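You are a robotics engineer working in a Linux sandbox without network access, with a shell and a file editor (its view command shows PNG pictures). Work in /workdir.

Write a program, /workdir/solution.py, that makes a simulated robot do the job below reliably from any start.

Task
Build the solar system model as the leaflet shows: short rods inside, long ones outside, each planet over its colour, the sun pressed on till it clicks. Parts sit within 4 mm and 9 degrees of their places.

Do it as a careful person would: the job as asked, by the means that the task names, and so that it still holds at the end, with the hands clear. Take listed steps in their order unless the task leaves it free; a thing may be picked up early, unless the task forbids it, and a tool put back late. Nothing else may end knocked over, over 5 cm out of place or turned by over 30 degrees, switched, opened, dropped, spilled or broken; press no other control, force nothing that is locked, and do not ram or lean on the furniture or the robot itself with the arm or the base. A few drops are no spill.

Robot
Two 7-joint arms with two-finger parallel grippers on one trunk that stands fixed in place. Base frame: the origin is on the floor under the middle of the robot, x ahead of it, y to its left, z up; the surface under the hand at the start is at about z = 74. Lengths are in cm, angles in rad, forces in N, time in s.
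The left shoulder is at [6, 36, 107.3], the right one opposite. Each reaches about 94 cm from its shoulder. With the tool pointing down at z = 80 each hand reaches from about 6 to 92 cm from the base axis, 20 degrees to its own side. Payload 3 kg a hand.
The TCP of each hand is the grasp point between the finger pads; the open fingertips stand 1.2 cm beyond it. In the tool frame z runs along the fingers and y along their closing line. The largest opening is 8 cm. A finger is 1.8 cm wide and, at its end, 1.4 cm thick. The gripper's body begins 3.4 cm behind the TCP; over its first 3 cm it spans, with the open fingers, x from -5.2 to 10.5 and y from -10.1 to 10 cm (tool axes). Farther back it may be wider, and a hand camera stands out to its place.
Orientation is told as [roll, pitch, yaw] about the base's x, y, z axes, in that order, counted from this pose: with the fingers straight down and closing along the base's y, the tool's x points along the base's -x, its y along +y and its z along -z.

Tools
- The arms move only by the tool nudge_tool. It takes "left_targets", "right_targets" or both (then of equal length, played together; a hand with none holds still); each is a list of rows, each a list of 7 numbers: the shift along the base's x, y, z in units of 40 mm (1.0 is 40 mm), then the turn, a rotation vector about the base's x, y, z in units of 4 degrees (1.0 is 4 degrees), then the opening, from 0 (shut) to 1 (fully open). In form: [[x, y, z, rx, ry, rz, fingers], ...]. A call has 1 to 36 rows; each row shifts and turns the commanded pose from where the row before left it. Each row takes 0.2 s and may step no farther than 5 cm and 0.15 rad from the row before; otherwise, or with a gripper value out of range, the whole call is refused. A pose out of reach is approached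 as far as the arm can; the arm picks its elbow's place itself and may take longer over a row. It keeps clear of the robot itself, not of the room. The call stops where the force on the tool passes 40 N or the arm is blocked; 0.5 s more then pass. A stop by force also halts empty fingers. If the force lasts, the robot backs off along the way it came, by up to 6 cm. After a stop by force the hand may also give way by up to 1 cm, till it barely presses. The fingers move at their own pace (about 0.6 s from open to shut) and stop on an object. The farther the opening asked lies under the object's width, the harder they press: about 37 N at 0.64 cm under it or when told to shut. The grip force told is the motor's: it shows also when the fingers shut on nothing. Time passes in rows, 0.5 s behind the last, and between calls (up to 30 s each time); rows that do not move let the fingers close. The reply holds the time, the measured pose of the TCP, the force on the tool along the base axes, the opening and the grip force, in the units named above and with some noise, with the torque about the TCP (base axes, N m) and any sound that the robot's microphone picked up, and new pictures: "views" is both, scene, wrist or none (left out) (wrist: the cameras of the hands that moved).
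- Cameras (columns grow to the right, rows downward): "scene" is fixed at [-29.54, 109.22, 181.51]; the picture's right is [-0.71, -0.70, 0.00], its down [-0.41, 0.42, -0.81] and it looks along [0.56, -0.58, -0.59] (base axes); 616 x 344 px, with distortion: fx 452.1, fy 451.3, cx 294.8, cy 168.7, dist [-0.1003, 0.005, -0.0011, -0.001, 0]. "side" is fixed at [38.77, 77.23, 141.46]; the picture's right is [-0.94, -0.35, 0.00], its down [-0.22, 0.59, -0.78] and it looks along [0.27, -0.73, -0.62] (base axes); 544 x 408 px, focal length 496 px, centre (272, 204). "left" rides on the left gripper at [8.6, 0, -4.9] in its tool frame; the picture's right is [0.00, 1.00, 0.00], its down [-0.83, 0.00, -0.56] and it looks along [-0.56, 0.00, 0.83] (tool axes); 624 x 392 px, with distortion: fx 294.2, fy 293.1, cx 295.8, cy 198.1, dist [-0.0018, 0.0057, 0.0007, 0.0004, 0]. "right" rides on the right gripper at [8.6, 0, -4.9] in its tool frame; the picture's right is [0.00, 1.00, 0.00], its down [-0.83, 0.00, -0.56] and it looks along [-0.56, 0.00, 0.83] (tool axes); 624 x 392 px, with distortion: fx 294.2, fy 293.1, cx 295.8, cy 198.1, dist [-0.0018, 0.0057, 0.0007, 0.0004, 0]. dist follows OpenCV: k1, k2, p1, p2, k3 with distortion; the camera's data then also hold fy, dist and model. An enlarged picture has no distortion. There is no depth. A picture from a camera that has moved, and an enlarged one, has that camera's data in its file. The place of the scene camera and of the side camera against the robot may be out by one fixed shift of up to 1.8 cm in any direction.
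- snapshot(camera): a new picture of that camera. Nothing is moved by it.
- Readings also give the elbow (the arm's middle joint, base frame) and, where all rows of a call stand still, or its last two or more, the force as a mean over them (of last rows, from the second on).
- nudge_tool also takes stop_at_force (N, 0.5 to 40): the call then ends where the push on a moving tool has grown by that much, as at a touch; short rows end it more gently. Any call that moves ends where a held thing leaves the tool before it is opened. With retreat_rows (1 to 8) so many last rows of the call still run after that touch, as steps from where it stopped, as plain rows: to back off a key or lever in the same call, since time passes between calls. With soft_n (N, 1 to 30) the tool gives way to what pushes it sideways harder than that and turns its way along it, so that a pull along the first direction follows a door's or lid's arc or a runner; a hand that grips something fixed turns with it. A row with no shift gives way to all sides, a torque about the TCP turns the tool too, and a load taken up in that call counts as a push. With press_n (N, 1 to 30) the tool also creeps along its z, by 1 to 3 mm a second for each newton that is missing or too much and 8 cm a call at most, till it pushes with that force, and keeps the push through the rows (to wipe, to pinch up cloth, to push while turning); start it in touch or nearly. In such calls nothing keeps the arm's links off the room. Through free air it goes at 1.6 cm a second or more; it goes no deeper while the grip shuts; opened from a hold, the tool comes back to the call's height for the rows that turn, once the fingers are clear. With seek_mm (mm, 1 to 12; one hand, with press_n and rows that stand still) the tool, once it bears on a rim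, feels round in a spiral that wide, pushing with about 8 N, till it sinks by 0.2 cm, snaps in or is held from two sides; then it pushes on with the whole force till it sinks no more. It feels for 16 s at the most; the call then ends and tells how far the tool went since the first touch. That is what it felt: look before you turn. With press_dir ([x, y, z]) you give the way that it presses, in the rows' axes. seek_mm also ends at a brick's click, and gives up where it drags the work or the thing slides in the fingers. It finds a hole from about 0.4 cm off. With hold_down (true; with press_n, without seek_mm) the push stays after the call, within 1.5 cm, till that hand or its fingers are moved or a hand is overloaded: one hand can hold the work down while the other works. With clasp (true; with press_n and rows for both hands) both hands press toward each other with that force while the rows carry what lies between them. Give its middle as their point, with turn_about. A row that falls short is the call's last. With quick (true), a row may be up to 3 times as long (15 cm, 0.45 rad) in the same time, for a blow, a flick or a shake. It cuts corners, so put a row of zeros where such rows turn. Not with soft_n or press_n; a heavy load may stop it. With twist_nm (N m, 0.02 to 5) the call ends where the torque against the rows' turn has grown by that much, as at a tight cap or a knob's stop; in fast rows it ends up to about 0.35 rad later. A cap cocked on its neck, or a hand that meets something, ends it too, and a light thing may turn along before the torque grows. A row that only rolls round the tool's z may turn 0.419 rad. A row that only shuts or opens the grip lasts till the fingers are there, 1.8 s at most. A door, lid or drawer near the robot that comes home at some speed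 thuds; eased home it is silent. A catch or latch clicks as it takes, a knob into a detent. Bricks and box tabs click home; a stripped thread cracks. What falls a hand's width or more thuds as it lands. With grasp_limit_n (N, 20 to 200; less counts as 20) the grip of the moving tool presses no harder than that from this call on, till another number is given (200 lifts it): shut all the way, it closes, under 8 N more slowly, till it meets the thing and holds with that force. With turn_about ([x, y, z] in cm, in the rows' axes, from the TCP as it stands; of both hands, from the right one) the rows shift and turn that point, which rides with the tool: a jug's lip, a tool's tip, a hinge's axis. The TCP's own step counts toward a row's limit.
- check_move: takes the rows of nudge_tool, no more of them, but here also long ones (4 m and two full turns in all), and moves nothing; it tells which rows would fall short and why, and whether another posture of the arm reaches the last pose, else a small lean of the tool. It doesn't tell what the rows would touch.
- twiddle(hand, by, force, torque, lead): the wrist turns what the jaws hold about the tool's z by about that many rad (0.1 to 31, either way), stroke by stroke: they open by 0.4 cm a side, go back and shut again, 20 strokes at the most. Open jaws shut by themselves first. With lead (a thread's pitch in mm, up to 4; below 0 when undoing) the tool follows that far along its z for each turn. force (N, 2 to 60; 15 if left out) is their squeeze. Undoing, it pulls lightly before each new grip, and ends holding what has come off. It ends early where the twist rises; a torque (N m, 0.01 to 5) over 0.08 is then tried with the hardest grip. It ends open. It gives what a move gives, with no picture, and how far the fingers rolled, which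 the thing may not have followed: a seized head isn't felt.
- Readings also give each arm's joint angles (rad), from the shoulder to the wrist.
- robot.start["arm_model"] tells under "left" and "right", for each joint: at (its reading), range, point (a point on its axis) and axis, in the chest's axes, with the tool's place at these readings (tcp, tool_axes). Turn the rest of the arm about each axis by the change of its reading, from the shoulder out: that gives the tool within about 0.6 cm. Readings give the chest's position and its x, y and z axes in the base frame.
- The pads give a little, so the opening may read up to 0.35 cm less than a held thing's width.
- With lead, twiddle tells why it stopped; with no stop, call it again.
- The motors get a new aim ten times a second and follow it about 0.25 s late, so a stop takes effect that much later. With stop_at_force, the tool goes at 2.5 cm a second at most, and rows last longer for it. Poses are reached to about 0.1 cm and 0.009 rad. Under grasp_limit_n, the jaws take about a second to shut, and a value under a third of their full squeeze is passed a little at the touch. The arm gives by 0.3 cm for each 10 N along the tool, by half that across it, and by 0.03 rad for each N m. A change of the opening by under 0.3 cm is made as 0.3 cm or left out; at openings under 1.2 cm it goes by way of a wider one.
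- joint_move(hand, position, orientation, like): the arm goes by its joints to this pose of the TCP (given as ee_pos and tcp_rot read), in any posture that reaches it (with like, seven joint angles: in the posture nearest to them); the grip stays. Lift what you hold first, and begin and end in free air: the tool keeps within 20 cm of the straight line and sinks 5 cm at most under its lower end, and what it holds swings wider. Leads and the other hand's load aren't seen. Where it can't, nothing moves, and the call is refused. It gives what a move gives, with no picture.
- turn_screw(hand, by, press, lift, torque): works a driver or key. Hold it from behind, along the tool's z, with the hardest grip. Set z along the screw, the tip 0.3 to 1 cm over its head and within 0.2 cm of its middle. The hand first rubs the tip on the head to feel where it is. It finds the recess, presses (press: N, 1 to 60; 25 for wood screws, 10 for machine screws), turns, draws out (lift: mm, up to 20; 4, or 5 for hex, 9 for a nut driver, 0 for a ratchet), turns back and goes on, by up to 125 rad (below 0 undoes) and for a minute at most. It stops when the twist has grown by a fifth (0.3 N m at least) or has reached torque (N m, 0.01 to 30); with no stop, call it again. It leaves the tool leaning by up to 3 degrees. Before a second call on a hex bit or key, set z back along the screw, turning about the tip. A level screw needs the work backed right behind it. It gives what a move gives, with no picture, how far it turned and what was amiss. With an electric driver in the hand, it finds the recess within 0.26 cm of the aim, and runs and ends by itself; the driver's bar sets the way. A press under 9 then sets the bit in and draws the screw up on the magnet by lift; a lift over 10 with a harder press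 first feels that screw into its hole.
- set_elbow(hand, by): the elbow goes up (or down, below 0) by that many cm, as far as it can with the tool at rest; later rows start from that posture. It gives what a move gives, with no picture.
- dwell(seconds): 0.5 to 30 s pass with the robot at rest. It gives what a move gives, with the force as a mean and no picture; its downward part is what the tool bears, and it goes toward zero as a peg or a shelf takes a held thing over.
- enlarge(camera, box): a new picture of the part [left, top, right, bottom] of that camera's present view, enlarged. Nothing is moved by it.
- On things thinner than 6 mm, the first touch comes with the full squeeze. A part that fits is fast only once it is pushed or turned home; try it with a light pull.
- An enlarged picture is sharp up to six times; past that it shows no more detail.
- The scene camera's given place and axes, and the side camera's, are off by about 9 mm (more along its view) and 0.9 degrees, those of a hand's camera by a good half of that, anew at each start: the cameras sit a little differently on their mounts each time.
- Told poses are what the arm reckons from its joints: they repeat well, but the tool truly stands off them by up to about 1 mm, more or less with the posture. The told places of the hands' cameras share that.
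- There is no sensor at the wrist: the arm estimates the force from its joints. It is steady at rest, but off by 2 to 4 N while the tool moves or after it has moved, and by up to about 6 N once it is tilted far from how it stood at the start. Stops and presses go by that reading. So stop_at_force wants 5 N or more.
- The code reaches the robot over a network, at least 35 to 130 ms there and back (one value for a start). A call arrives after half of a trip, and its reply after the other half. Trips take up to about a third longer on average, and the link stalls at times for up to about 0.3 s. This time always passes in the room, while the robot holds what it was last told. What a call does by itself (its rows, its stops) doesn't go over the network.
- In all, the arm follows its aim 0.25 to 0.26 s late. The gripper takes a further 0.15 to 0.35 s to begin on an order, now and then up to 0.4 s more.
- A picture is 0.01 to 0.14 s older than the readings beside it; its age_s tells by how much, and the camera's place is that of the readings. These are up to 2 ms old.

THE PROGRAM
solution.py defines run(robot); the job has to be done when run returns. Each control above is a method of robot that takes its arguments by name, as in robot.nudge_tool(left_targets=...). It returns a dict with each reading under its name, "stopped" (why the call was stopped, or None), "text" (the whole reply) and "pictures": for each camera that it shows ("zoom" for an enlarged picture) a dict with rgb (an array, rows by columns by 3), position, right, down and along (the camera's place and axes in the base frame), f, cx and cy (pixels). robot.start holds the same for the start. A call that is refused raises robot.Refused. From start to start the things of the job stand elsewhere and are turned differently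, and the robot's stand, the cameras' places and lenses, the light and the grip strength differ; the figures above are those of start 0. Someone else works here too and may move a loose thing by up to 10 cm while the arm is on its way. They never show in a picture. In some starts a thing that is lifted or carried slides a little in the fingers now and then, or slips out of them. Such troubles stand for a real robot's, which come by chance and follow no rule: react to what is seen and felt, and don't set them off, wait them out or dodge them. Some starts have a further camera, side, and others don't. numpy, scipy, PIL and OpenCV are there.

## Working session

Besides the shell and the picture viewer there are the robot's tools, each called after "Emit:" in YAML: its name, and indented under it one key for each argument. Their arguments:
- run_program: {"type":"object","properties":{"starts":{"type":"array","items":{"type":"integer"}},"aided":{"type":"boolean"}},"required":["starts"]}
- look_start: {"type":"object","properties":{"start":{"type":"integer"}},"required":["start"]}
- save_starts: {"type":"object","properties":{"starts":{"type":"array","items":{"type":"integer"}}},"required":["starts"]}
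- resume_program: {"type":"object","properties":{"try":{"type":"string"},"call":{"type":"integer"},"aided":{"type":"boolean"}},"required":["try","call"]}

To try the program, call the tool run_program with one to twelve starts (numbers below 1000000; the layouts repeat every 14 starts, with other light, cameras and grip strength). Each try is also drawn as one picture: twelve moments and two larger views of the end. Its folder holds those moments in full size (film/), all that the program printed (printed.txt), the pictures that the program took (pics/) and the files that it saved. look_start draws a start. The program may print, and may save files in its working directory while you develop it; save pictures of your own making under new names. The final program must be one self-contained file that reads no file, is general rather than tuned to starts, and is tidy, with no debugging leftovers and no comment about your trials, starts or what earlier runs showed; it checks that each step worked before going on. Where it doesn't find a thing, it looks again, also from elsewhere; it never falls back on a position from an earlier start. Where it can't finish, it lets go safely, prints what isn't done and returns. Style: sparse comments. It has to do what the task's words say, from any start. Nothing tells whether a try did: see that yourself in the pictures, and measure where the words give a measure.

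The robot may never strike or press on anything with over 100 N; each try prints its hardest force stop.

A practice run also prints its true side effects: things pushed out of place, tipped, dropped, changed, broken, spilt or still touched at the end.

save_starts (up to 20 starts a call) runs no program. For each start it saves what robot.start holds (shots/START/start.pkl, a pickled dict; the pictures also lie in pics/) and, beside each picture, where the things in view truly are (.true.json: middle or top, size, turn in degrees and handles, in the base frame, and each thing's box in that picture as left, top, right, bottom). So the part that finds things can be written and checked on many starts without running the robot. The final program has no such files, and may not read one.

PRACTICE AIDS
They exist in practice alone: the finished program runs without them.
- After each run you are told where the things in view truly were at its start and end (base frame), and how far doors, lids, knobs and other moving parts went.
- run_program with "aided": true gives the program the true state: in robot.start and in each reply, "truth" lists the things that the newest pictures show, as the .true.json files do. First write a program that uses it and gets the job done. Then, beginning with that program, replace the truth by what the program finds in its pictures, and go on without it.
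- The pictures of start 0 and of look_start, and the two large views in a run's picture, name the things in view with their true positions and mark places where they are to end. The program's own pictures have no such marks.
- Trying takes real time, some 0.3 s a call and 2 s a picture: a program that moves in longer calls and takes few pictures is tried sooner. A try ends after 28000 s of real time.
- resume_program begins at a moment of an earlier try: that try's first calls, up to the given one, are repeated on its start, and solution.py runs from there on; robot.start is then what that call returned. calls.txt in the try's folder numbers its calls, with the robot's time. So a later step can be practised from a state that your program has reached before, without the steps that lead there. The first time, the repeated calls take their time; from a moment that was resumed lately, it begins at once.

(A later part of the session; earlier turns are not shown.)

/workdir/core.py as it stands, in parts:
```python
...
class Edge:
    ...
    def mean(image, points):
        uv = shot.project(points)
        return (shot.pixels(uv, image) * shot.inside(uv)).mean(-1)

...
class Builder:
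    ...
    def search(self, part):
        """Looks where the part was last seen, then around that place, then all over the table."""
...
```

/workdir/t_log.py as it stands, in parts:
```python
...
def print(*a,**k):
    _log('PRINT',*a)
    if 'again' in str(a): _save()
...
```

```bash
cd /workdir; for s in $(seq 75 86); do echo "== $s"; grep -h "PRINT\|CRASH\|HARNESS\|TRIAL\|NOFLOP\|PLACE early" runs/037_start$s/log.txt | cut -c1-200; done
```

```text
== 75
[116s #76] HARNESS tilted Mars
[636s #358] TRIAL left -15/35 amount 0.047 rot False sink 0.0 two True from [-0.35, -0.15] meas [-0.5, -0.26] held [-0.05, -0.05] -> [-0.05, -0.05]
[669s #387] TRIAL left -23/35 amount 0.047 rot False sink 0.0 two True from [0.05, -0.45] meas [-0.0, -0.41] held [0.05, 0.05] -> [0.05, -0.05]
[704s #417] TRIAL left -15/32 amount 0.047 rot True sink 0.0 two True from [-0.55, 0.15] meas [-0.64, 0.1] held [-0.15, 0.05] -> [-0.05, -0.05]
[736s #445] TRIAL left -22/36 amount 0.047 rot True sink 0.0 two True from [0.05, -0.35] meas [-0.0, -0.37] held [0.15, 0.05] -> [0.05, 0.05]
[768s #472] TRIAL left -15/36 amount 0.047 rot True sink 0.0 two False from [0.35, 0.35] meas [0.25, 0.29] held [0.05, 0.05] -> [-0.05, -0.05]
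[800s #500] TRIAL left -22/37 amount 0.047 rot True sink 0.15 two False from [0.15, -0.35] meas [0.14, -0.35] held [0.05, 0.15] -> [-0.05, 0.05]
[835s #530] TRIAL left -15/35 amount 0.047 rot False sink 0.15 two True from [-0.05, -0.45] meas [-0.11, -0.44] held [0.05, 0.05] -> [0.05, -0.05]
[868s #558] TRIAL left -23/35 amount 0.047 rot False sink 0.0 two False from [0.05, -0.45] meas [-0.08, -0.39] held [0.15, 0.05] -> [0.15, -0.05]
[901s #588] TRIAL left -22/35 amount 0.047 rot False sink 0.0 two False from [0.45, -0.05] meas [0.47, -0.05] held [-0.05, 0.05] -> [0.45, -0.15]
[928s #610] PLACE early 0.15 two False -> [0.15, 0.05]
[958s #632] PLACE early -0.08 two True -> [0.15, 0.05]
[1008s #672] PLACE early 0.15 two False -> [-0.05, 0.05]
[1014s #676] PRINT the model is built
[1014s #676] PRINT the sun's click was not heard
== 76
[110s #72] HARNESS tilted Venus
[609s #343] TRIAL right 15/37 amount 0.047 rot True sink 0.0 two True from [0.25, 0.35] meas [0.3, 0.29] held [-0.05, 0.05] -> [-0.05, 0.05]
[642s #372] TRIAL right 15/38 amount 0.047 rot True sink 0.15 two True from [0.45, 0.05] meas [0.4, 0.0] held [0.05, 0.05] -> [0.05, 0.05]
[680s #404] TRIAL right 23/32 amount 0.06 rot True sink 0.0 two True from [-0.25, -0.45] meas [-0.27, -0.46] held [-0.05, 0.05] -> [0.05, 0.05]
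[710s #431] TRIAL right 15/37 amount 0.047 rot True sink 0.0 two False from [0.25, 0.35] meas [0.2, 0.29] held [0.05, -0.05] -> [-0.05, 0.05]
[748s #464] TRIAL right 15/35 amount 0.047 rot False sink 0.0 two True from [-0.45, -0.15] meas [-0.48, -0.15] held [0.05, 0.05] -> [-0.05, -0.05]
[783s #494] TRIAL right 7/43 amount 0.06 rot True sink 0.0 two True from [0.55, -0.15] meas [0.43, -0.2] held [-0.05, 0.05] -> [-0.05, 0.05]
[818s #524] TRIAL right 15/35 amount 0.047 rot False sink 0.15 two False from [0.35, 0.25] meas [0.3, 0.26] held [0.05, -0.05] -> [0.05, 0.05]
[850s #552] TRIAL right 15/33 amount 0.047 rot True sink 0.15 two False from [-0.35, 0.35] meas [-0.45, 0.21] held [0.05, 0.05] -> [-0.05, 0.05]
[884s #582] TRIAL right 23/32 amount 0.06 rot True sink 0.15 two True from [-0.15, -0.45] meas [-0.22, -0.56] held [0.15, 0.05] -> [0.15, 0.05]
[910s #602] PLACE early -0.08 two False -> [0.25, 0.15]
[960s #640] PLACE early 0.15 two False -> [0.05, 0.25]
[994s #666] PLACE early -0.08 two True -> [0.35, 0.05]
[1001s #670] PRINT the model is built
[1001s #670] PRINT the sun's click was not heard
== 77
[114s #70] HARNESS tilted Venus
[492s #276] TRIAL left -15/34 amount 0.06 rot True sink 0.0 two False from [-0.15, -0.45] meas [-0.25, -0.5] held [0.05, -0.05] -> [0.15, 0.05]
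[530s #308] TRIAL left -15/34 amount 0.047 rot True sink 0.0 two True from [-0.25, -0.45] meas [-0.3, -0.5] held [0.05, -0.15] -> [0.15, -0.05]
[565s #337] TRIAL left -15/38 amount 0.047 rot True sink 0.0 two False from [0.45, 0.05] meas [0.34, 0.09] held [-0.05, -0.05] -> [-0.05, -0.05]
[601s #367] TRIAL left -15/38 amount 0.06 rot True sink 0.0 two True from [0.45, -0.15] meas [0.35, -0.21] held [-0.05, 0.05] -> [-0.05, 0.15]
[636s #396] TRIAL left -15/37 amount 0.06 rot True sink 0.15 two False from [0.35, 0.25] meas [0.34, 0.3] held [-0.05, -0.05] -> [-0.05, -0.05]
[670s #424] TRIAL left -15/35 amount 0.047 rot False sink 0.15 two False from [-0.05, -0.45] meas [-0.12, -0.46] held [0.05, -0.05] -> [0.05, -0.15]
[705s #453] TRIAL left -15/36 amount 0.06 rot True sink 0.0 two True from [0.35, 0.35] meas [0.24, 0.33] held [0.05, -0.15] -> [0.25, -0.15]
[741s #482] TRIAL left -22/39 amount 0.06 rot True sink 0.15 two True from [0.55, -0.15] meas [0.46, -0.13] held [-0.05, 0.05] -> [-0.05, -0.05]
[774s #509] TRIAL left -15/32 amount 0.047 rot True sink 0.0 two False from [-0.55, 0.25] meas [-0.63, 0.18] held [-0.05, 0.05] -> [-0.05, 0.05]
[801s #530] PLACE early -0.08 two True -> [-0.45, 0.15]
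[830s #550] PLACE early -0.08 two True -> [0.05, 0.05]
[858s #571] PLACE early 0.15 two False -> [0.15, 0.05]
[865s #575] PRINT the model is built
[865s #575] PRINT the sun's click was not heard
== 78
[110s #70] HARNESS tilted Mercury
[514s #300] TRIAL right 15/33 amount 0.06 rot True sink 0.0 two True from [-0.25, 0.45] meas [-0.34, 0.36] held [0.15, 0.05] -> [0.15, -0.05]
[546s #329] TRIAL right 15/37 amount 0.06 rot True sink 0.0 two False from [0.45, -0.25] meas [0.36, -0.25] held [-0.05, 0.05] -> [0.35, -0.05]
[581s #359] TRIAL right 15/35 amount 0.047 rot False sink 0.0 two True from [-0.45, -0.15] meas [-0.52, -0.16] held [-0.05, -0.05] -> [-0.05, 0.05]
[614s #387] TRIAL right 15/37 amount 0.06 rot True sink 0.0 two True from [0.35, 0.35] meas [0.19, 0.41] held [0.05, -0.05] -> [0.05, -0.05]
[646s #415] TRIAL right 15/35 amount 0.06 rot True sink 0.15 two False from [0.15, -0.45] meas [0.09, -0.44] held [0.05, 0.15] -> [0.05, 0.05]
[683s #446] TRIAL right 23/35 amount 0.047 rot False sink 0.15 two True from [-0.45, -0.25] meas [-0.45, -0.25] held [-0.05, 0.05] -> [-0.05, -0.05]
[718s #477] TRIAL right 15/35 amount 0.06 rot False sink 0.15 two True from [-0.05, 0.45] meas [-0.14, 0.43] held [0.05, -0.05] -> [0.35, -0.15]
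[739s #494] TRIAL right 15/37 amount 0.047 rot True sink 0.0 two True from [0.35, -0.15] meas [0.22, -0.14] held [-0.05, 0.25] -> [-0.15, 0.05]
[776s #527] TRIAL right 15/35 amount 0.06 rot False sink 0.15 two True from [0.45, 0.25] meas [0.4, 0.14] held [-0.05, -0.15] -> [0.45, 0.05]
[802s #547] PLACE early 0.15 two False -> [0.05, 0.35]
[836s #575] PLACE early 0.15 two False -> [0.45, 0.05]
[861s #595] PLACE early 0.15 two False -> [0.35, 0.25]
[868s #599] PRINT the model is built
[868s #599] PRINT the sun's click was not heard
== 79
[106s #69] HARNESS tilted Mars
[513s #298] TRIAL right 15/30 amount 0.06 rot False sink 0.15 two False from [0.35, 0.35] meas [0.22, 0.29] held [-0.05, -0.05] -> [0.35, 0.25]
[534s #314] TRIAL right 15/32 amount 0.047 rot True sink 0.15 two True from [0.35, 0.25] meas [0.19, 0.27] held [0.05, -0.05] -> [-0.05, -0.05]
[572s #345] TRIAL right -0/28 amount 0.047 rot True sink 0.0 two True from [-0.45, 0.25] meas [-0.49, 0.14] held [0.05, 0.05] -> [0.05, 0.05]
[608s #375] TRIAL right 7/28 amount 0.047 rot True sink 0.0 two True from [-0.15, 0.45] meas [-0.33, 0.34] held [0.15, 0.15] -> [0.05, 0.05]
[645s #406] TRIAL right 7/30 amount 0.06 rot False sink 0.0 two False from [0.45, -0.15] meas [0.46, -0.12] held [-0.05, 0.05] -> [0.05, -0.05]
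[679s #435] TRIAL right 8/26 amount 0.06 rot True sink 0.15 two False from [-0.45, 0.05] meas [-0.6, -0.08] held [0.05, 0.05] -> [0.05, 0.05]
[714s #463] TRIAL right 15/28 amount 0.047 rot True sink 0.0 two True from [-0.35, -0.25] meas [-0.47, -0.33] held [0.05, 0.05] -> [0.05, -0.05]
[751s #495] TRIAL right 15/28 amount 0.06 rot True sink 0.15 two True from [-0.05, -0.45] meas [-0.15, -0.46] held [0.05, 0.15] -> [0.15, -0.05]
[788s #525] TRIAL right 15/32 amount 0.06 rot True sink 0.0 two True from [0.45, -0.05] meas [0.33, -0.17] held [0.05, 0.15] -> [0.05, 0.15]
[816s #546] PLACE early 0.15 two False -> [0.05, 0.05]
[847s #569] PLACE early 0.15 two False -> [-0.05, 0.15]
[877s #593] PLACE early -0.08 two False -> [0.45, 0.15]
[883s #597] PRINT the model is built
[883s #597] PRINT the sun's click was not heard
== 80
[122s #74] HARNESS tilted Mars
[412s #242] TRIAL left -7/28 amount 0.047 rot True sink 0.0 two True from [0.45, -0.15] meas [0.41, -0.11] held [-0.05, 0.05] -> [0.05, 0.15]
[449s #274] TRIAL left 0/29 amount 0.047 rot True sink 0.15 two True from [-0.05, -0.45] meas [-0.19, -0.54] held [0.15, -0.15] -> [0.25, -0.05]
[485s #305] TRIAL left 8/27 amount 0.047 rot True sink 0.15 two False from [-0.35, -0.25] meas [-0.51, -0.34] held [-0.05, 0.05] -> [-0.05, 0.05]
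[521s #335] TRIAL left -7/28 amount 0.047 rot True sink 0.0 two False from [0.45, -0.05] meas [0.33, -0.01] held [0.05, 0.05] -> [0.05, -0.05]
[557s #366] TRIAL left -0/28 amount 0.047 rot True sink 0.15 two True from [-0.45, 0.05] meas [-0.51, -0.01] held [-0.05, 0.05] -> [-0.05, 0.05]
[591s #396] TRIAL left -7/28 amount 0.047 rot True sink 0.15 two False from [-0.15, 0.45] meas [-0.29, 0.43] held [0.05, 0.05] -> [-0.05, -0.05]
[626s #427] TRIAL left -7/30 amount 0.047 rot False sink 0.15 two True from [0.25, -0.45] meas [0.13, -0.52] held [0.05, -0.15] -> [0.35, -0.25]
[646s #443] TRIAL left -8/27 amount 0.047 rot True sink 0.0 two True from [0.35, -0.25] meas [0.29, -0.2] held [-0.05, 0.05] -> [0.05, 0.05]
[681s #474] TRIAL left -7/26 amount 0.047 rot True sink 0.15 two True from [0.25, -0.45] meas [0.1, -0.46] held [0.15, -0.05] -> [0.45, -0.15]
[732s #515] PLACE early -0.08 two True -> [-0.05, 0.05]
[761s #538] PLACE early -0.08 two True -> [-0.25, 0.15]
[789s #559] PLACE early 0.15 two True -> [0.25, 0.05]
[796s #563] PRINT the model is built
[796s #563] PRINT the sun's click was not heard
== 81
[131s #76] HARNESS tilted Mars
[587s #310] TRIAL left 8/27 amount 0.06 rot True sink 0.15 two False from [-0.45, -0.05] meas [-0.54, -0.06] held [0.05, 0.05] -> [0.15, 0.05]
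[623s #340] TRIAL left 0/28 amount 0.047 rot True sink 0.0 two False from [-0.45, -0.05] meas [-0.62, -0.16] held [0.05, -0.05] -> [-0.05, 0.05]
[657s #367] TRIAL left 15/27 amount 0.047 rot True sink 0.0 two False from [-0.45, -0.25] meas [-0.49, -0.3] held [-0.05, 0.05] -> [-0.05, 0.05]
[700s #400] TRIAL left -15/27 amount 0.06 rot True sink 0.0 two True from [-0.25, 0.45] meas [-0.35, 0.33] held [0.05, -0.05] -> [0.25, 0.05]
[736s #429] TRIAL left -8/24 amount 0.047 rot True sink 0.0 two True from [0.05, 0.45] meas [-0.07, 0.44] held [0.15, 0.05] -> [0.15, 0.15]
[771s #458] TRIAL left 0/25 amount 0.06 rot False sink 0.0 two False from [0.15, -0.45] meas [0.0, -0.42] held [0.15, 0.15] -> [-0.05, 0.05]
[810s #488] TRIAL left 7/27 amount 0.06 rot True sink 0.15 two True from [-0.35, -0.25] meas [-0.53, -0.27] held [0.15, 0.05] -> [-0.05, -0.05]
[850s #520] TRIAL left -7/28 amount 0.047 rot True sink 0.0 two True from [0.45, 0.05] meas [0.4, -0.02] held [0.05, 0.15] -> [0.05, 0.05]
[887s #551] TRIAL left -7/28 amount 0.06 rot True sink 0.0 two True from [-0.15, 0.55] meas [-0.14, 0.4] held [0.05, -0.05] -> [0.05, -0.05]
[915s #571] PLACE early 0.15 two True -> [0.05, 0.05]
[954s #603] PLACE early 0.15 two False -> [0.55, -0.15]
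[985s #626] PLACE early -0.08 two True -> [-0.15, 0.05]
[991s #630] PRINT the model is built
[991s #630] PRINT the sun's click was not heard
== 82
[104s #69] HARNESS tilted Venus
[399s #207] PRINT the fingers do not get down to Venus; trying again
[829s #429] TRIAL right 16/32 amount 0.06 rot True sink 0.15 two True from [0.15, 0.55] meas [0.08, 0.46] held [0.15, 0.05] -> [-0.05, -0.05]
[864s #459] TRIAL right 15/30 amount 0.06 rot True sink 0.0 two False from [0.05, 0.45] meas [-0.08, 0.39] held [0.15, -0.15] -> [0.25, 0.25]
[900s #490] TRIAL right 15/29 amount 0.047 rot True sink 0.0 two False from [-0.25, 0.35] meas [-0.36, 0.38] held [0.05, 0.15] -> [-0.05, 0.05]
[935s #520] TRIAL right 0/27 amount 0.06 rot True sink 0.15 two True from [-0.35, 0.35] meas [-0.57, 0.22] held [0.15, 0.05] -> [0.15, 0.25]
[973s #551] TRIAL right 15/28 amount 0.06 rot True sink 0.0 two False from [-0.15, -0.45] meas [-0.19, -0.61] held [0.15, 0.05] -> [0.05, 0.05]
[1005s #578] TRIAL right 15/28 amount 0.06 rot True sink 0.0 two False from [-0.15, -0.45] meas [-0.17, -0.58] held [0.05, 0.05] -> [0.05, 0.05]
[1041s #608] TRIAL right 15/26 amount 0.06 rot True sink 0.0 two True from [-0.35, -0.35] meas [-0.42, -0.34] held [0.05, 0.15] -> [0.15, -0.05]
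[1080s #639] TRIAL right 7/30 amount 0.06 rot False sink 0.0 two True from [-0.45, -0.05] meas [-0.55, -0.02] held [0.15, 0.05] -> [-0.15, 0.05]
[1114s #668] TRIAL right 15/30 amount 0.047 rot False sink 0.0 two False from [0.15, 0.55] meas [0.1, 0.39] held [0.05, 0.05] -> [0.05, 0.15]
[1142s #690] PLACE early 0.15 two False -> [-0.05, -0.05]
[1170s #712] PLACE early 0.15 two False -> [0.15, 0.15]
[1197s #733] PLACE early 0.15 two True -> [-0.05, 0.05]
[1203s #737] PRINT the model is built
[1203s #737] PRINT the sun's click was not heard
== 83
[114s #72] HARNESS tilted Venus
[433s #250] TRIAL right -0/30 amount 0.047 rot False sink 0.0 two True from [-0.45, 0.05] meas [-0.6, -0.05] held [-0.05, 0.05] -> [-0.15, 0.15]
[470s #280] TRIAL right 7/35 amount 0.047 rot False sink 0.0 two True from [0.25, -0.35] meas [0.15, -0.46] held [0.05, 0.05] -> [0.05, 0.05]
[507s #311] TRIAL right 8/37 amount 0.047 rot True sink 0.15 two True from [0.55, 0.05] meas [0.38, -0.09] held [0.15, 0.15] -> [-0.05, 0.05]
[542s #340] TRIAL right 15/28 amount 0.047 rot True sink 0.0 two True from [-0.55, 0.05] meas [-0.63, 0.03] held [-0.05, 0.05] -> [-0.45, 0.05]
[561s #356] TRIAL right 7/28 amount 0.047 rot True sink 0.0 two False from [-0.45, 0.05] meas [-0.52, -0.03] held [0.05, 0.05] -> [0.05, 0.15]
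[597s #386] TRIAL right 15/28 amount 0.047 rot True sink 0.15 two False from [-0.35, -0.35] meas [-0.45, -0.36] held [0.05, -0.05] -> [0.05, -0.05]
[631s #415] TRIAL right 8/32 amount 0.047 rot True sink 0.15 two False from [0.55, -0.05] meas [0.42, -0.12] held [0.05, 0.15] -> [0.05, 0.15]
[671s #448] TRIAL right 7/31 amount 0.047 rot True sink 0.15 two True from [0.25, -0.35] meas [0.17, -0.37] held [0.15, 0.15] -> [-0.05, -0.05]
[708s #479] TRIAL right 15/32 amount 0.047 rot True sink 0.0 two True from [0.55, -0.05] meas [0.49, -0.06] held [0.05, 0.05] -> [0.05, 0.05]
[735s #499] PLACE early -0.08 two False -> [0.05, 0.05]
[764s #522] PLACE early 0.15 two False -> [0.45, 0.15]
[795s #549] PLACE early 0.15 two True -> [0.45, 0.15]
[801s #553] PRINT the model is built
[801s #553] PRINT the sun's click was not heard
== 84
[113s #73] HARNESS tilted Earth
[491s #257] PRINT Earth lies otherwise than it did; trying again
[684s #353] PRINT Jupiter lies otherwise than it did; trying again
[754s #408] TRIAL left -8/37 amount 0.047 rot True sink 0.15 two True from [0.35, 0.25] meas [0.28, 0.21] held [0.05, -0.05] -> [0.05, 0.05]
[791s #439] TRIAL left -15/30 amount 0.047 rot False sink 0.15 two False from [-0.45, 0.25] meas [-0.47, 0.18] held [-0.05, 0.05] -> [-0.05, 0.05]
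[830s #471] TRIAL left -7/28 amount 0.047 rot True sink 0.15 two False from [-0.25, -0.45] meas [-0.37, -0.39] held [0.05, -0.05] -> [0.15, -0.35]
[851s #488] TRIAL left -15/31 amount 0.06 rot True sink 0.15 two True from [0.15, -0.35] meas [0.02, -0.35] held [0.15, 0.25] -> [0.15, 0.15]
[884s #515] TRIAL left -15/33 amount 0.06 rot True sink 0.0 two False from [0.45, -0.15] meas [0.41, -0.2] held [-0.05, 0.05] -> [0.05, 0.15]
[919s #543] TRIAL left 0/28 amount 0.047 rot True sink 0.15 two False from [-0.35, -0.15] meas [-0.46, -0.26] held [-0.05, -0.05] -> [-0.05, 0.05]
[954s #571] TRIAL left -15/28 amount 0.047 rot True sink 0.15 two False from [-0.05, 0.45] meas [-0.2, 0.46] held [0.15, 0.05] -> [0.05, 0.15]
[993s #604] TRIAL left -15/30 amount 0.06 rot False sink 0.15 two False from [0.45, 0.15] meas [0.37, 0.09] held [-0.15, 0.05] -> [0.35, 0.05]
[1031s #635] TRIAL left -8/29 amount 0.047 rot True sink 0.0 two False from [-0.25, -0.45] meas [-0.31, -0.5] held [0.05, -0.15] -> [0.25, -0.25]
[1044s #647] PRINT trial Jupiter has turned in the fingers
[1057s #653] PRINT Jupiter has turned in the fingers; trying again
[1108s #687] PLACE early -0.08 two False -> [0.05, -0.05]
[1136s #707] PLACE early -0.08 two True -> [0.05, 0.05]
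[1143s #711] PRINT the model is built
[1143s #711] PRINT the sun's click was not heard
== 85
[110s #74] HARNESS tilted Mercury
[382s #241] TRIAL left -8/28 amount 0.047 rot True sink 0.15 two False from [-0.55, 0.05] meas [-0.56, 0.12] held [-0.05, 0.05] -> [-0.05, 0.05]
[421s #275] TRIAL left 0/30 amount 0.047 rot False sink 0.15 two True from [-0.35, -0.45] meas [-0.33, -0.46] held [-0.05, -0.05] -> [0.05, -0.35]
[458s #306] TRIAL left 0/30 amount 0.06 rot False sink 0.0 two True from [-0.45, -0.15] meas [-0.54, -0.26] held [0.05, 0.05] -> [-0.05, -0.05]
[494s #338] TRIAL left -15/30 amount 0.06 rot False sink 0.15 two False from [0.35, -0.35] meas [0.31, -0.24] held [-0.05, 0.05] -> [0.35, -0.15]
[514s #355] TRIAL left -15/30 amount 0.047 rot False sink 0.15 two True from [0.35, -0.15] meas [0.27, -0.19] held [0.05, 0.05] -> [0.45, -0.15]
[533s #372] TRIAL left -15/33 amount 0.06 rot True sink 0.0 two False from [0.45, -0.15] meas [0.36, -0.19] held [-0.05, 0.05] -> [-0.15, 0.05]
[564s #399] TRIAL left -15/27 amount 0.06 rot True sink 0.0 two False from [-0.25, 0.35] meas [-0.39, 0.34] held [0.15, -0.05] -> [0.25, -0.05]
[601s #432] TRIAL left -15/33 amount 0.06 rot True sink 0.15 two True from [0.35, -0.35] meas [0.29, -0.36] held [-0.05, 0.05] -> [0.05, 0.15]
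[634s #462] TRIAL left -15/28 amount 0.06 rot True sink 0.0 two True from [-0.05, 0.45] meas [-0.14, 0.49] held [0.05, -0.05] -> [0.25, -0.05]
[663s #484] PLACE early -0.08 two True -> [0.35, -0.05]
[757s #547] PRINT trial Jupiter does not go down
[808s #571] PRINT Jupiter is not where it was; trying again
[882s #617] PRINT Jupiter is not where it was; trying again
[936s #659] PRINT Jupiter is not in sight; trying again
[1038s #707] PRINT Jupiter is not in sight; trying again
[1195s #778] PRINT Jupiter is not in sight; trying again
[1308s #832] PRINT Jupiter is not in sight; trying again
[1323s #838] PRINT not done: Jupiter
[1323s #838] PRINT the sun's click was not heard
== 86
[116s #72] HARNESS tilted Venus
[552s #312] TRIAL right 15/31 amount 0.06 rot True sink 0.0 two False from [0.15, 0.55] meas [0.06, 0.45] held [0.15, -0.05] -> [0.05, 0.05]
[585s #339] TRIAL right 7/30 amount 0.047 rot True sink 0.0 two False from [0.15, -0.35] meas [0.04, -0.35] held [0.05, 0.15] -> [0.05, 0.05]
[620s #368] TRIAL right 15/33 amount 0.047 rot True sink 0.15 two False from [0.45, 0.05] meas [0.43, -0.05] held [-0.05, 0.05] -> [0.25, 0.35]
[640s #384] TRIAL right 15/33 amount 0.047 rot True sink 0.15 two False from [0.25, 0.35] meas [0.24, 0.24] held [-0.05, -0.05] -> [-0.15, 0.05]
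[675s #413] TRIAL right 15/30 amount 0.047 rot False sink 0.0 two True from [0.35, 0.25] meas [0.31, 0.12] held [-0.05, 0.05] -> [0.35, 0.15]
[698s #431] TRIAL right 15/33 amount 0.047 rot True sink 0.15 two True from [0.35, 0.15] meas [0.38, 0.07] held [-0.15, -0.05] -> [0.15, 0.15]
[733s #461] TRIAL right 15/31 amount 0.047 rot True sink 0.15 two False from [0.15, -0.35] meas [0.17, -0.51] held [0.05, -0.05] -> [0.05, -0.05]
[770s #492] TRIAL right 8/30 amount 0.047 rot False sink 0.15 two False from [-0.45, 0.05] meas [-0.58, -0.1] held [-0.05, 0.05] -> [-0.15, -0.05]
[807s #522] TRIAL right 15/31 amount 0.06 rot True sink 0.0 two True from [0.15, 0.55] meas [0.02, 0.4] held [0.05, -0.15] -> [0.05, -0.05]
[838s #547] PLACE early -0.08 two True -> [0.35, 0.15]
[866s #567] PLACE early -0.08 two True -> [0.05, 0.05]
[879s #579] PRINT trial Jupiter has turned in the fingers
[902s #589] PRINT not done: Jupiter
[902s #589] PRINT the sun's click was not heard
```

```bash
cd /workdir; cat > /tmp/an.py <<'E'
import re,glob,numpy as np,collections as C
rows=[]
for f in sorted(glob.glob('runs/037_*/log.txt')):
    for l in open(f):
        m=re.search(r'TRIAL (\w+) (\S+) amount (\S+) rot (\w+) sink (\S+) two (\w+) from (\[.*?\]) meas (\[.*?\]) held (\[.*?\]) -> (\[.*?\])',l)
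        if m:
            g=m.groups(); rows.append(dict(amount=g[2],rot=g[3],sink=g[4],two=g[5],fr=np.array(eval(g[6])),me=np.array(eval(g[7])),held=np.array(eval(g[8])),end=np.array(eval(g[9]))))
print(len(rows))
def rep(key):
    d=C.defaultdict(list)
    for r in rows: d[tuple(r[k] for k in key)].append(np.linalg.norm(r['end']))
    for k in sorted(d): v=np.array(d[k]); print(key,k,len(v),'mean %.2f'%v.mean(),'>.27',(v>.27).sum(),'>.39',(v>.39).sum())
for k in (['amount'],['rot'],['sink'],['two'],['rot','sink'],['rot','two'],['rot','amount'],['rot','sink','two']): rep(k); print()
print('meas-from',np.mean([r['me']-r['fr'] for r in rows],0),np.std([r['me']-r['fr'] for r in rows],0))
print('held',np.mean([r['held'] for r in rows],0),'end',np.mean([r['end'] for r in rows],0), 'from', np.mean([r['fr'] for r in rows],0))
E
python3 /tmp/an.py; grep -n "" runs/037_start85/log.txt | awk -F: '$1>0' | grep -A70 "PLACE early -0.08 two True -> \[0.35, -0.05" | cut -c1-220
```

```text
108
['amount'] ('0.047',) 66 mean 0.15 >.27 10 >.39 6
['amount'] ('0.06',) 42 mean 0.18 >.27 9 >.39 2

['rot'] ('False',) 28 mean 0.21 >.27 10 >.39 5
['rot'] ('True',) 80 mean 0.14 >.27 9 >.39 3

['sink'] ('0.0',) 60 mean 0.14 >.27 7 >.39 2
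['sink'] ('0.15',) 48 mean 0.18 >.27 12 >.39 6

['two'] ('False',) 49 mean 0.15 >.27 9 >.39 3
['two'] ('True',) 59 mean 0.16 >.27 10 >.39 5

['rot', 'sink'] ('False', '0.0') 14 mean 0.15 >.27 2 >.39 1
['rot', 'sink'] ('False', '0.15') 14 mean 0.28 >.27 8 >.39 4
['rot', 'sink'] ('True', '0.0') 46 mean 0.14 >.27 5 >.39 1
['rot', 'sink'] ('True', '0.15') 34 mean 0.14 >.27 4 >.39 2

['rot', 'two'] ('False', 'False') 12 mean 0.21 >.27 4 >.39 2
['rot', 'two'] ('False', 'True') 16 mean 0.21 >.27 6 >.39 3
['rot', 'two'] ('True', 'False') 37 mean 0.14 >.27 5 >.39 1
['rot', 'two'] ('True', 'True') 43 mean 0.14 >.27 4 >.39 2

['rot', 'amount'] ('False', '0.047') 19 mean 0.19 >.27 5 >.39 3
['rot', 'amount'] ('False', '0.06') 9 mean 0.26 >.27 5 >.39 2
['rot', 'amount'] ('True', '0.047') 47 mean 0.13 >.27 5 >.39 3
['rot', 'amount'] ('True', '0.06') 33 mean 0.15 >.27 4 >.39 0

['rot', 'sink', 'two'] ('False', '0.0', 'False') 5 mean 0.19 >.27 1 >.39 1
['rot', 'sink', 'two'] ('False', '0.0', 'True') 9 mean 0.13 >.27 1 >.39 0
['rot', 'sink', 'two'] ('False', '0.15', 'False') 7 mean 0.23 >.27 3 >.39 1
['rot', 'sink', 'two'] ('False', '0.15', 'True') 7 mean 0.32 >.27 5 >.39 3
['rot', 'sink', 'two'] ('True', '0.0', 'False') 20 mean 0.14 >.27 3 >.39 0
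['rot', 'sink', 'two'] ('True', '0.0', 'True') 26 mean 0.14 >.27 2 >.39 1
['rot', 'sink', 'two'] ('True', '0.15', 'False') 17 mean 0.13 >.27 2 >.39 1
['rot', 'sink', 'two'] ('True', '0.15', 'True') 17 mean 0.15 >.27 2 >.39 1

meas-from [-0.08314815 -0.04351852] [0.05229277 0.06130245]
held [0.03055556 0.02592593] end [0.06574074 0.01388889] from [ 0.02222222 -0.025     ]
502:[663s #484] PLACE early -0.08 two True -> [0.35, -0.05]
503:[663s #485] PLAN Jupiter [88.83, 7.85, 85.65] tilt 0 left rod 4 [88.46, 7.86, 85.25] -15/30 -15/30 early -0.08 cost 1.5
504:[665s #487]       X place J [0.35, -0.05, 0.0] 2  rod ('[0.15, -0.05, 0.0]', 2) b [78.5, 6.0] -90.0 p [88.71, 7.89, 90.45] -15/30 F [-1.8, -1.0, 0.1] w 5.99 None
505:[665s #488]     measure_ball Jupiter [-0.0, 0.0, 0.0] 0.96
506:[665s #488]     axis_of 1.6 vs 1.6
507:[668s #489]       X place J [0.35, -0.05, 0.0] 2  rod ('[0.15, -0.05, 0.0]', 2) b [78.5, 6.0] -90.0 p [88.73, 7.86, 87.17] -15/30 F [-1.1, -1.4, 1.3] w 5.99 None
508:[669s #490]       X place J [0.35, -0.05, 0.0] 2  rod ('[0.15, -0.05, 0.0]', 2) b [78.5, 6.0] -90.0 p [88.68, 7.97, 86.46] -15/30 F [-0.2, -1.4, 1.4] w 5.99 None
509:[670s #491]       X place J [0.35, -0.05, 0.0] 2  rod ('[0.15, -0.05, 0.0]', 2) b [78.5, 6.0] -90.0 p [88.75, 7.86, 86.43] -15/30 F [-0.8, -1.4, 0.9] w 5.99 None
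510:[672s #492]       X place J [0.35, -0.05, 0.0] 2  rod ('[0.15, -0.05, 0.0]', 2) b [78.5, 6.0] -90.0 p [88.71, 7.87, 85.97] -15/30 F [-0.7, -1.7, 0.6] w 5.99 None
511:[674s #493]       X place J [0.35, -0.05, 0.0] 2  rod ('[0.15, -0.05, 0.0]', 2) b [78.5, 6.0] -90.0 p [88.72, 7.87, 85.98] -15/30 F [-0.7, -1.7, 0.6] w 5.02 None
512:[676s #494]       X place J [0.35, -0.05, 3.8] 2  rod ('[0.15, -0.05, 0.0]', 2) b [78.5, 6.0] -90.0 p [88.72, 7.84, 89.77] -15/30 F [-1.8, -1.1, -1.5] w 5.02 None
513:[676s #494]   took 5.02 [-0.02, -0.0, 0.35] [0.5, -0.0, -0.87]
514:[677s #496]       X place J [-0.05, -0.05, 3.8] 2  rod ('[0.15, -0.05, 0.0]', 2) b [78.5, 6.0] -90.0 p [88.37, 7.91, 89.73] -15/30 F [-2.0, -0.8, -1.7] w 5.02 None
515:[677s #497]   TRUTH Jupiter held [-0.07, -0.18, 0.22] tilt 2 believed 0
516:[677s #497]     measure_ball Jupiter [-0.02, -0.05, 0.06] 0.94
517:[677s #497]     roll_of 7.5 0.96
518:[677s #497]     axis_of 2.4 vs 2.4
519:[677s #497]   held [-0.0, 0.06, 0.29] [0.5, -0.0, -0.87]
520:[677s #498]     fit_base [78.58, 6.13, 76.24, 0.0] 0.84
521:[677s #498]   sight [0.02, 0.04, -0.03]
522:[679s #499]       X place J [0.05, 0.05, 2.5] 2  rod ('[0.15, -0.05, 0.0]', 2) b [78.5, 6.0] -90.0 p [88.39, 7.93, 88.48] -15/30 F [-3.0, -0.9, -1.0] w 5.02 None
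523:[680s #500]       X place J [0.05, 0.15, 2.5] 2  rod ('[0.15, -0.05, 0.0]', 2) b [78.5, 6.0] -90.0 p [88.42, 8.06, 88.44] -15/30 F [-2.9, -0.8, -0.6] w 5.02 None
524:[681s #501]       X place J [0.05, 0.05, 2.5] 2  rod ('[0.15, -0.05, 0.0]', 2) b [78.5, 6.0] -90.0 p [88.38, 7.93, 88.44] -15/30 F [-2.6, -1.5, -1.4] w 5.02 None
525:[684s #502]     call left [88.39, 7.94, 87.24] [-2.6, -1.3, 1.7] 4.97 stopped in row 10 (left hand): the force on the tool changed by as much as was a
526:[684s #502]       X place J [0.05, 0.05, 1.3] 16  rod ('[0.35, -0.05, 0.0]', 5) b [78.5, 6.0] -90.0 p [88.39, 7.94, 87.24] -15/30 F [-2.6, -1.3, 1.7] w 4.97 STOP
527:[685s #503]   TRUTH a long rod [88.8, 7.7, 81.7] [0.34, -0.16, 0.95] tilt 4 believed 0
528:[685s #503]       X place J [-0.05, 0.05, 2.2] 16  rod ('[0.35, -0.05, 0.8]', 4) b [78.5, 6.0] -90.0 p [88.33, 7.96, 88.13] -15/30 F [-1.8, -1.8, -0.4] w 4.97 None
529:[686s #504]   TRUTH a long rod [88.9, 7.7, 81.9] [0.44, -0.16, 1.15] tilt 6 believed 0
530:[686s #504]       X place J [0.15, 0.05, 2.4] 16  rod ('[0.45, -0.05, 1.0]', 6) b [78.5, 6.0] -90.0 p [88.54, 7.98, 88.34] -15/30 F [-2.3, -2.0, 0.1] w 4.97 None
531:[689s #505]     call left [88.62, 8.0, 87.26] [-2.9, -1.8, 1.6] 4.97 stopped in row 13 (left hand): the force on the tool changed by as much as was a
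532:[689s #505]   TRUTH a long rod [88.9, 7.8, 80.9] [0.44, -0.06, 0.15] tilt 7 believed 0
533:[689s #505]       X place J [0.25, 0.05, 1.3] 17  rod ('[0.45, 0.05, 0.0]', 7) b [78.5, 6.0] -90.0 p [88.62, 8.0, 87.26] -15/30 F [-2.9, -1.8, 1.6] w 4.97 STOP
534:[690s #506]   TRUTH a long rod [88.9, 7.8, 81.7] [0.44, -0.06, 0.95] tilt 6 believed 0
535:[690s #506]       X place J [0.25, 0.15, 2.2] 17  rod ('[0.45, 0.05, 0.8]', 6) b [78.5, 6.0] -90.0 p [88.57, 8.01, 88.08] -15/30 F [-1.5, -1.9, -0.8] w 4.97 None
536:[692s #507]   TRUTH a long rod [88.8, 7.8, 81.8] [0.34, -0.06, 1.05] tilt 5 believed 0
537:[692s #507]       X place J [0.05, 0.25, 2.4] 16  rod ('[0.35, 0.05, 0.9]', 5) b [78.5, 6.0] -90.0 p [88.4, 8.2, 88.3] -15/29 F [-2.4, -1.1, -1.1] w 4.97 None
538:[693s #508]   TRUTH a long rod [88.8, 7.8, 81.9] [0.34, -0.06, 1.15] tilt 4 believed 0
539:[693s #508]       X place J [0.05, 0.15, 2.5] 16  rod ('[0.35, 0.05, 1.0]', 4) b [78.5, 6.0] -90.0 p [88.35, 8.06, 88.41] -15/29 F [-2.5, -0.1, -1.3] w 4.97 None
540:[694s #509]   TRUTH a long rod [88.8, 7.8, 81.9] [0.34, -0.06, 1.15] tilt 5 believed 0
541:[694s #509]       X place J [0.05, 0.25, 2.5] 16  rod ('[0.35, 0.05, 1.0]', 5) b [78.5, 6.0] -90.0 p [88.41, 8.21, 88.37] -15/29 F [-2.7, -0.6, -1.5] w 4.97 None
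542:[697s #510]     call left [88.46, 8.17, 87.27] [-2.4, -1.6, 1.6] 4.97 stopped in row 11 (left hand): the force on the tool changed by as much as was a
543:[697s #510]       X place J [0.05, 0.25, 1.4] 18  rod ('[0.35, 0.05, 0.0]', 6) b [78.5, 6.0] -90.0 p [88.46, 8.17, 87.27] -15/30 F [-2.4, -1.6, 1.6] w 4.97 STOP
544:[698s #511]   TRUTH a long rod [88.8, 7.8, 81.7] [0.34, -0.06, 0.95] tilt 5 believed 0
545:[698s #511]       X place J [0.05, 0.25, 2.2] 17  rod ('[0.35, 0.05, 0.8]', 5) b [78.5, 6.0] -90.0 p [88.39, 8.12, 88.1] -15/30 F [-1.7, -1.1, -0.7] w 4.97 None
546:[699s #512]   TRUTH a long rod [88.7, 7.8, 81.9] [0.24, -0.06, 1.15] tilt 4 believed 0
547:[699s #512]       X place J [-0.15, 0.15, 2.4] 17  rod ('[0.25, 0.05, 1.0]', 4) b [78.5, 6.0] -90.0 p [88.24, 8.04, 88.33] -15/30 F [-1.8, -1.0, -1.4] w 4.97 None
548:[700s #513]       X place J [-0.15, 0.15, 2.4] 17  rod ('[0.25, 0.05, 1.0]', 4) b [78.5, 6.0] -90.0 p [88.24, 8.03, 88.33] -15/30 F [-1.9, -1.0, -1.5] w 4.97 None
549:[703s #514]     call left [88.23, 7.96, 87.25] [-2.4, -0.6, 1.4] 4.97 stopped in row 13 (left hand): the force on the tool changed by as much as was a
550:[703s #514]       X place J [-0.05, 0.05, 1.3] 19  rod ('[0.35, -0.05, 0.0]', 5) b [78.5, 6.0] -90.0 p [88.23, 7.96, 87.25] -15/30 F [-2.4, -0.6, 1.4] w 4.97 STOP
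551:[704s #515]   TRUTH a long rod [88.7, 7.7, 81.7] [0.24, -0.16, 0.95] tilt 4 believed 0
552:[704s #515]       X place J [-0.15, 0.05, 2.2] 19  rod ('[0.25, -0.05, 0.8]', 4) b [78.5, 6.0] -90.0 p [88.18, 7.94, 88.12] -15/30 F [-1.1, -1.4, -0.1] w 4.97 None
553:[706s #516]   TRUTH a long rod [88.8, 7.7, 81.9] [0.34, -0.16, 1.15] tilt 5 believed 0
554:[706s #516]       X place J [0.05, -0.05, 2.4] 18  rod ('[0.35, -0.05, 1.0]', 5) b [78.5, 6.0] -90.0 p [88.35, 7.83, 88.31] -15/29 F [-1.1, -1.3, -1.0] w 4.97 None
555:[707s #517]       X place J [0.05, -0.05, 2.4] 18  rod ('[0.35, -0.05, 1.0]', 5) b [78.5, 6.0] -90.0 p [88.35, 7.83, 88.31] -15/29 F [-1.0, -1.3, -1.0] w 4.97 None
556:[708s #518]   TRUTH a long rod [88.9, 7.6, 81.9] [0.44, -0.26, 1.15] tilt 6 believed 0
557:[708s #518]       X place J [0.15, -0.15, 2.4] 18  rod ('[0.45, -0.15, 1.0]', 6) b [78.5, 6.0] -90.0 p [88.46, 7.82, 88.33] -15/29 F [-1.3, -2.1, -1.0] w 4.97 None
558:[711s #519]     call left [88.49, 7.82, 87.18] [-3.3, -1.7, 1.8] 4.94 stopped in row 12 (left hand): the force on the tool changed by as much as was a
559:[711s #519]   TRUTH a long rod [89.0, 7.7, 80.9] [0.54, -0.16, 0.15] tilt 8 believed 0
560:[711s #519]       X place J [0.15, -0.05, 1.3] 22  rod ('[0.55, -0.05, 0.0]', 8) b [78.5, 6.0] -90.0 p [88.49, 7.82, 87.18] -15/30 F [-3.3, -1.7, 1.8] w 4.94 STOP
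561:[712s #520]       X place J [0.05, -0.05, 2.2] 21  rod ('[-0.15, 0.05, 0.0]', 3) b [78.5, 6.0] -90.0 p [88.44, 7.84, 88.13] -15/30 F [-2.2, -0.6, -1.0] w 4.94 None
562:[713s #521]       X place J [0.35, 0.15, 2.5] 21  rod ('[-0.15, 0.05, 0.0]', 3) b [78.5, 6.0] -90.0 p [88.71, 8.02, 88.38] -15/30 F [-2.3, -0.4, -1.2] w 4.94 None
563:[716s #522]     call left [88.83, 7.96, 87.66] [-1.0, -1.9, 1.8] 4.89 stopped in row 10 (left hand): the force on the tool changed by as much as was a
564:[716s #522]       X place J [0.45, 0.05, 1.8] 11  rod ('[-0.25, -0.05, 0.0]', 5) b [78.5, 6.0] -90.0 p [88.83, 7.96, 87.66] -15/30 F [-1.0, -1.9, 1.8] w 4.89 STOP
565:[717s #523]       X place J [0.45, 0.05, 2.3] 11  rod ('[0.05, 0.05, 0.0]', 0) b [78.5, 6.0] -90.0 p [88.76, 7.97, 88.1] -15/30 F [-0.5, -0.9, -0.9] w 4.89 None
566:[718s #524]       X place J [0.15, 0.35, 2.5] 11  rod ('[0.05, 0.05, 0.0]', 0) b [78.5, 6.0] -90.0 p [88.49, 8.28, 88.29] -15/30 F [-0.9, -1.4, -1.1] w 4.89 None
567:[719s #525]       X place J [0.25, 0.35, 2.5] 11  rod ('[0.05, 0.05, 0.0]', 0) b [78.5, 6.0] -90.0 p [88.6, 8.24, 88.34] -15/30 F [-1.3, -0.9, -0.3] w 4.89 None
568:[722s #526]     call left [88.65, 8.2, 87.89] [-1.5, -1.1, 2.5] 4.89 stopped in row 9 (left hand): the force on the tool changed by as much as was as
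569:[722s #526]       X place J [0.35, 0.25, 2.1] 11  rod ('[0.05, -0.05, 0.0]', 0) b [78.5, 6.0] -90.0 p [88.65, 8.2, 87.89] -15/30 F [-1.5, -1.1, 2.5] w 4.89 STOP
570:[723s #527]       X place J [0.35, 0.35, 2.5] 11  rod ('[0.05, -0.05, 0.0]', 0) b [78.5, 6.0] -90.0 p [88.64, 8.22, 88.28] -15/30 F [-1.6, -1.8, -0.4] w 4.89 None
571:[724s #528]       X place J [-0.05, 0.45, 2.5] 11  rod ('[0.05, -0.05, 0.0]', 0) b [78.5, 6.0] -90.0 p [88.29, 8.36, 88.33] -15/30 F [-1.7, -2.0, 0.3] w 4.89 None
572:[725s #529]       X place J [0.05, 0.35, 2.5] 11  rod ('[0.05, -0.05, 0.0]', 0) b [78.5, 6.0] -90.0 p [88.35, 8.28, 88.33] -15/30 F [-2.0, -2.0, 0.3] w 4.89 None
```

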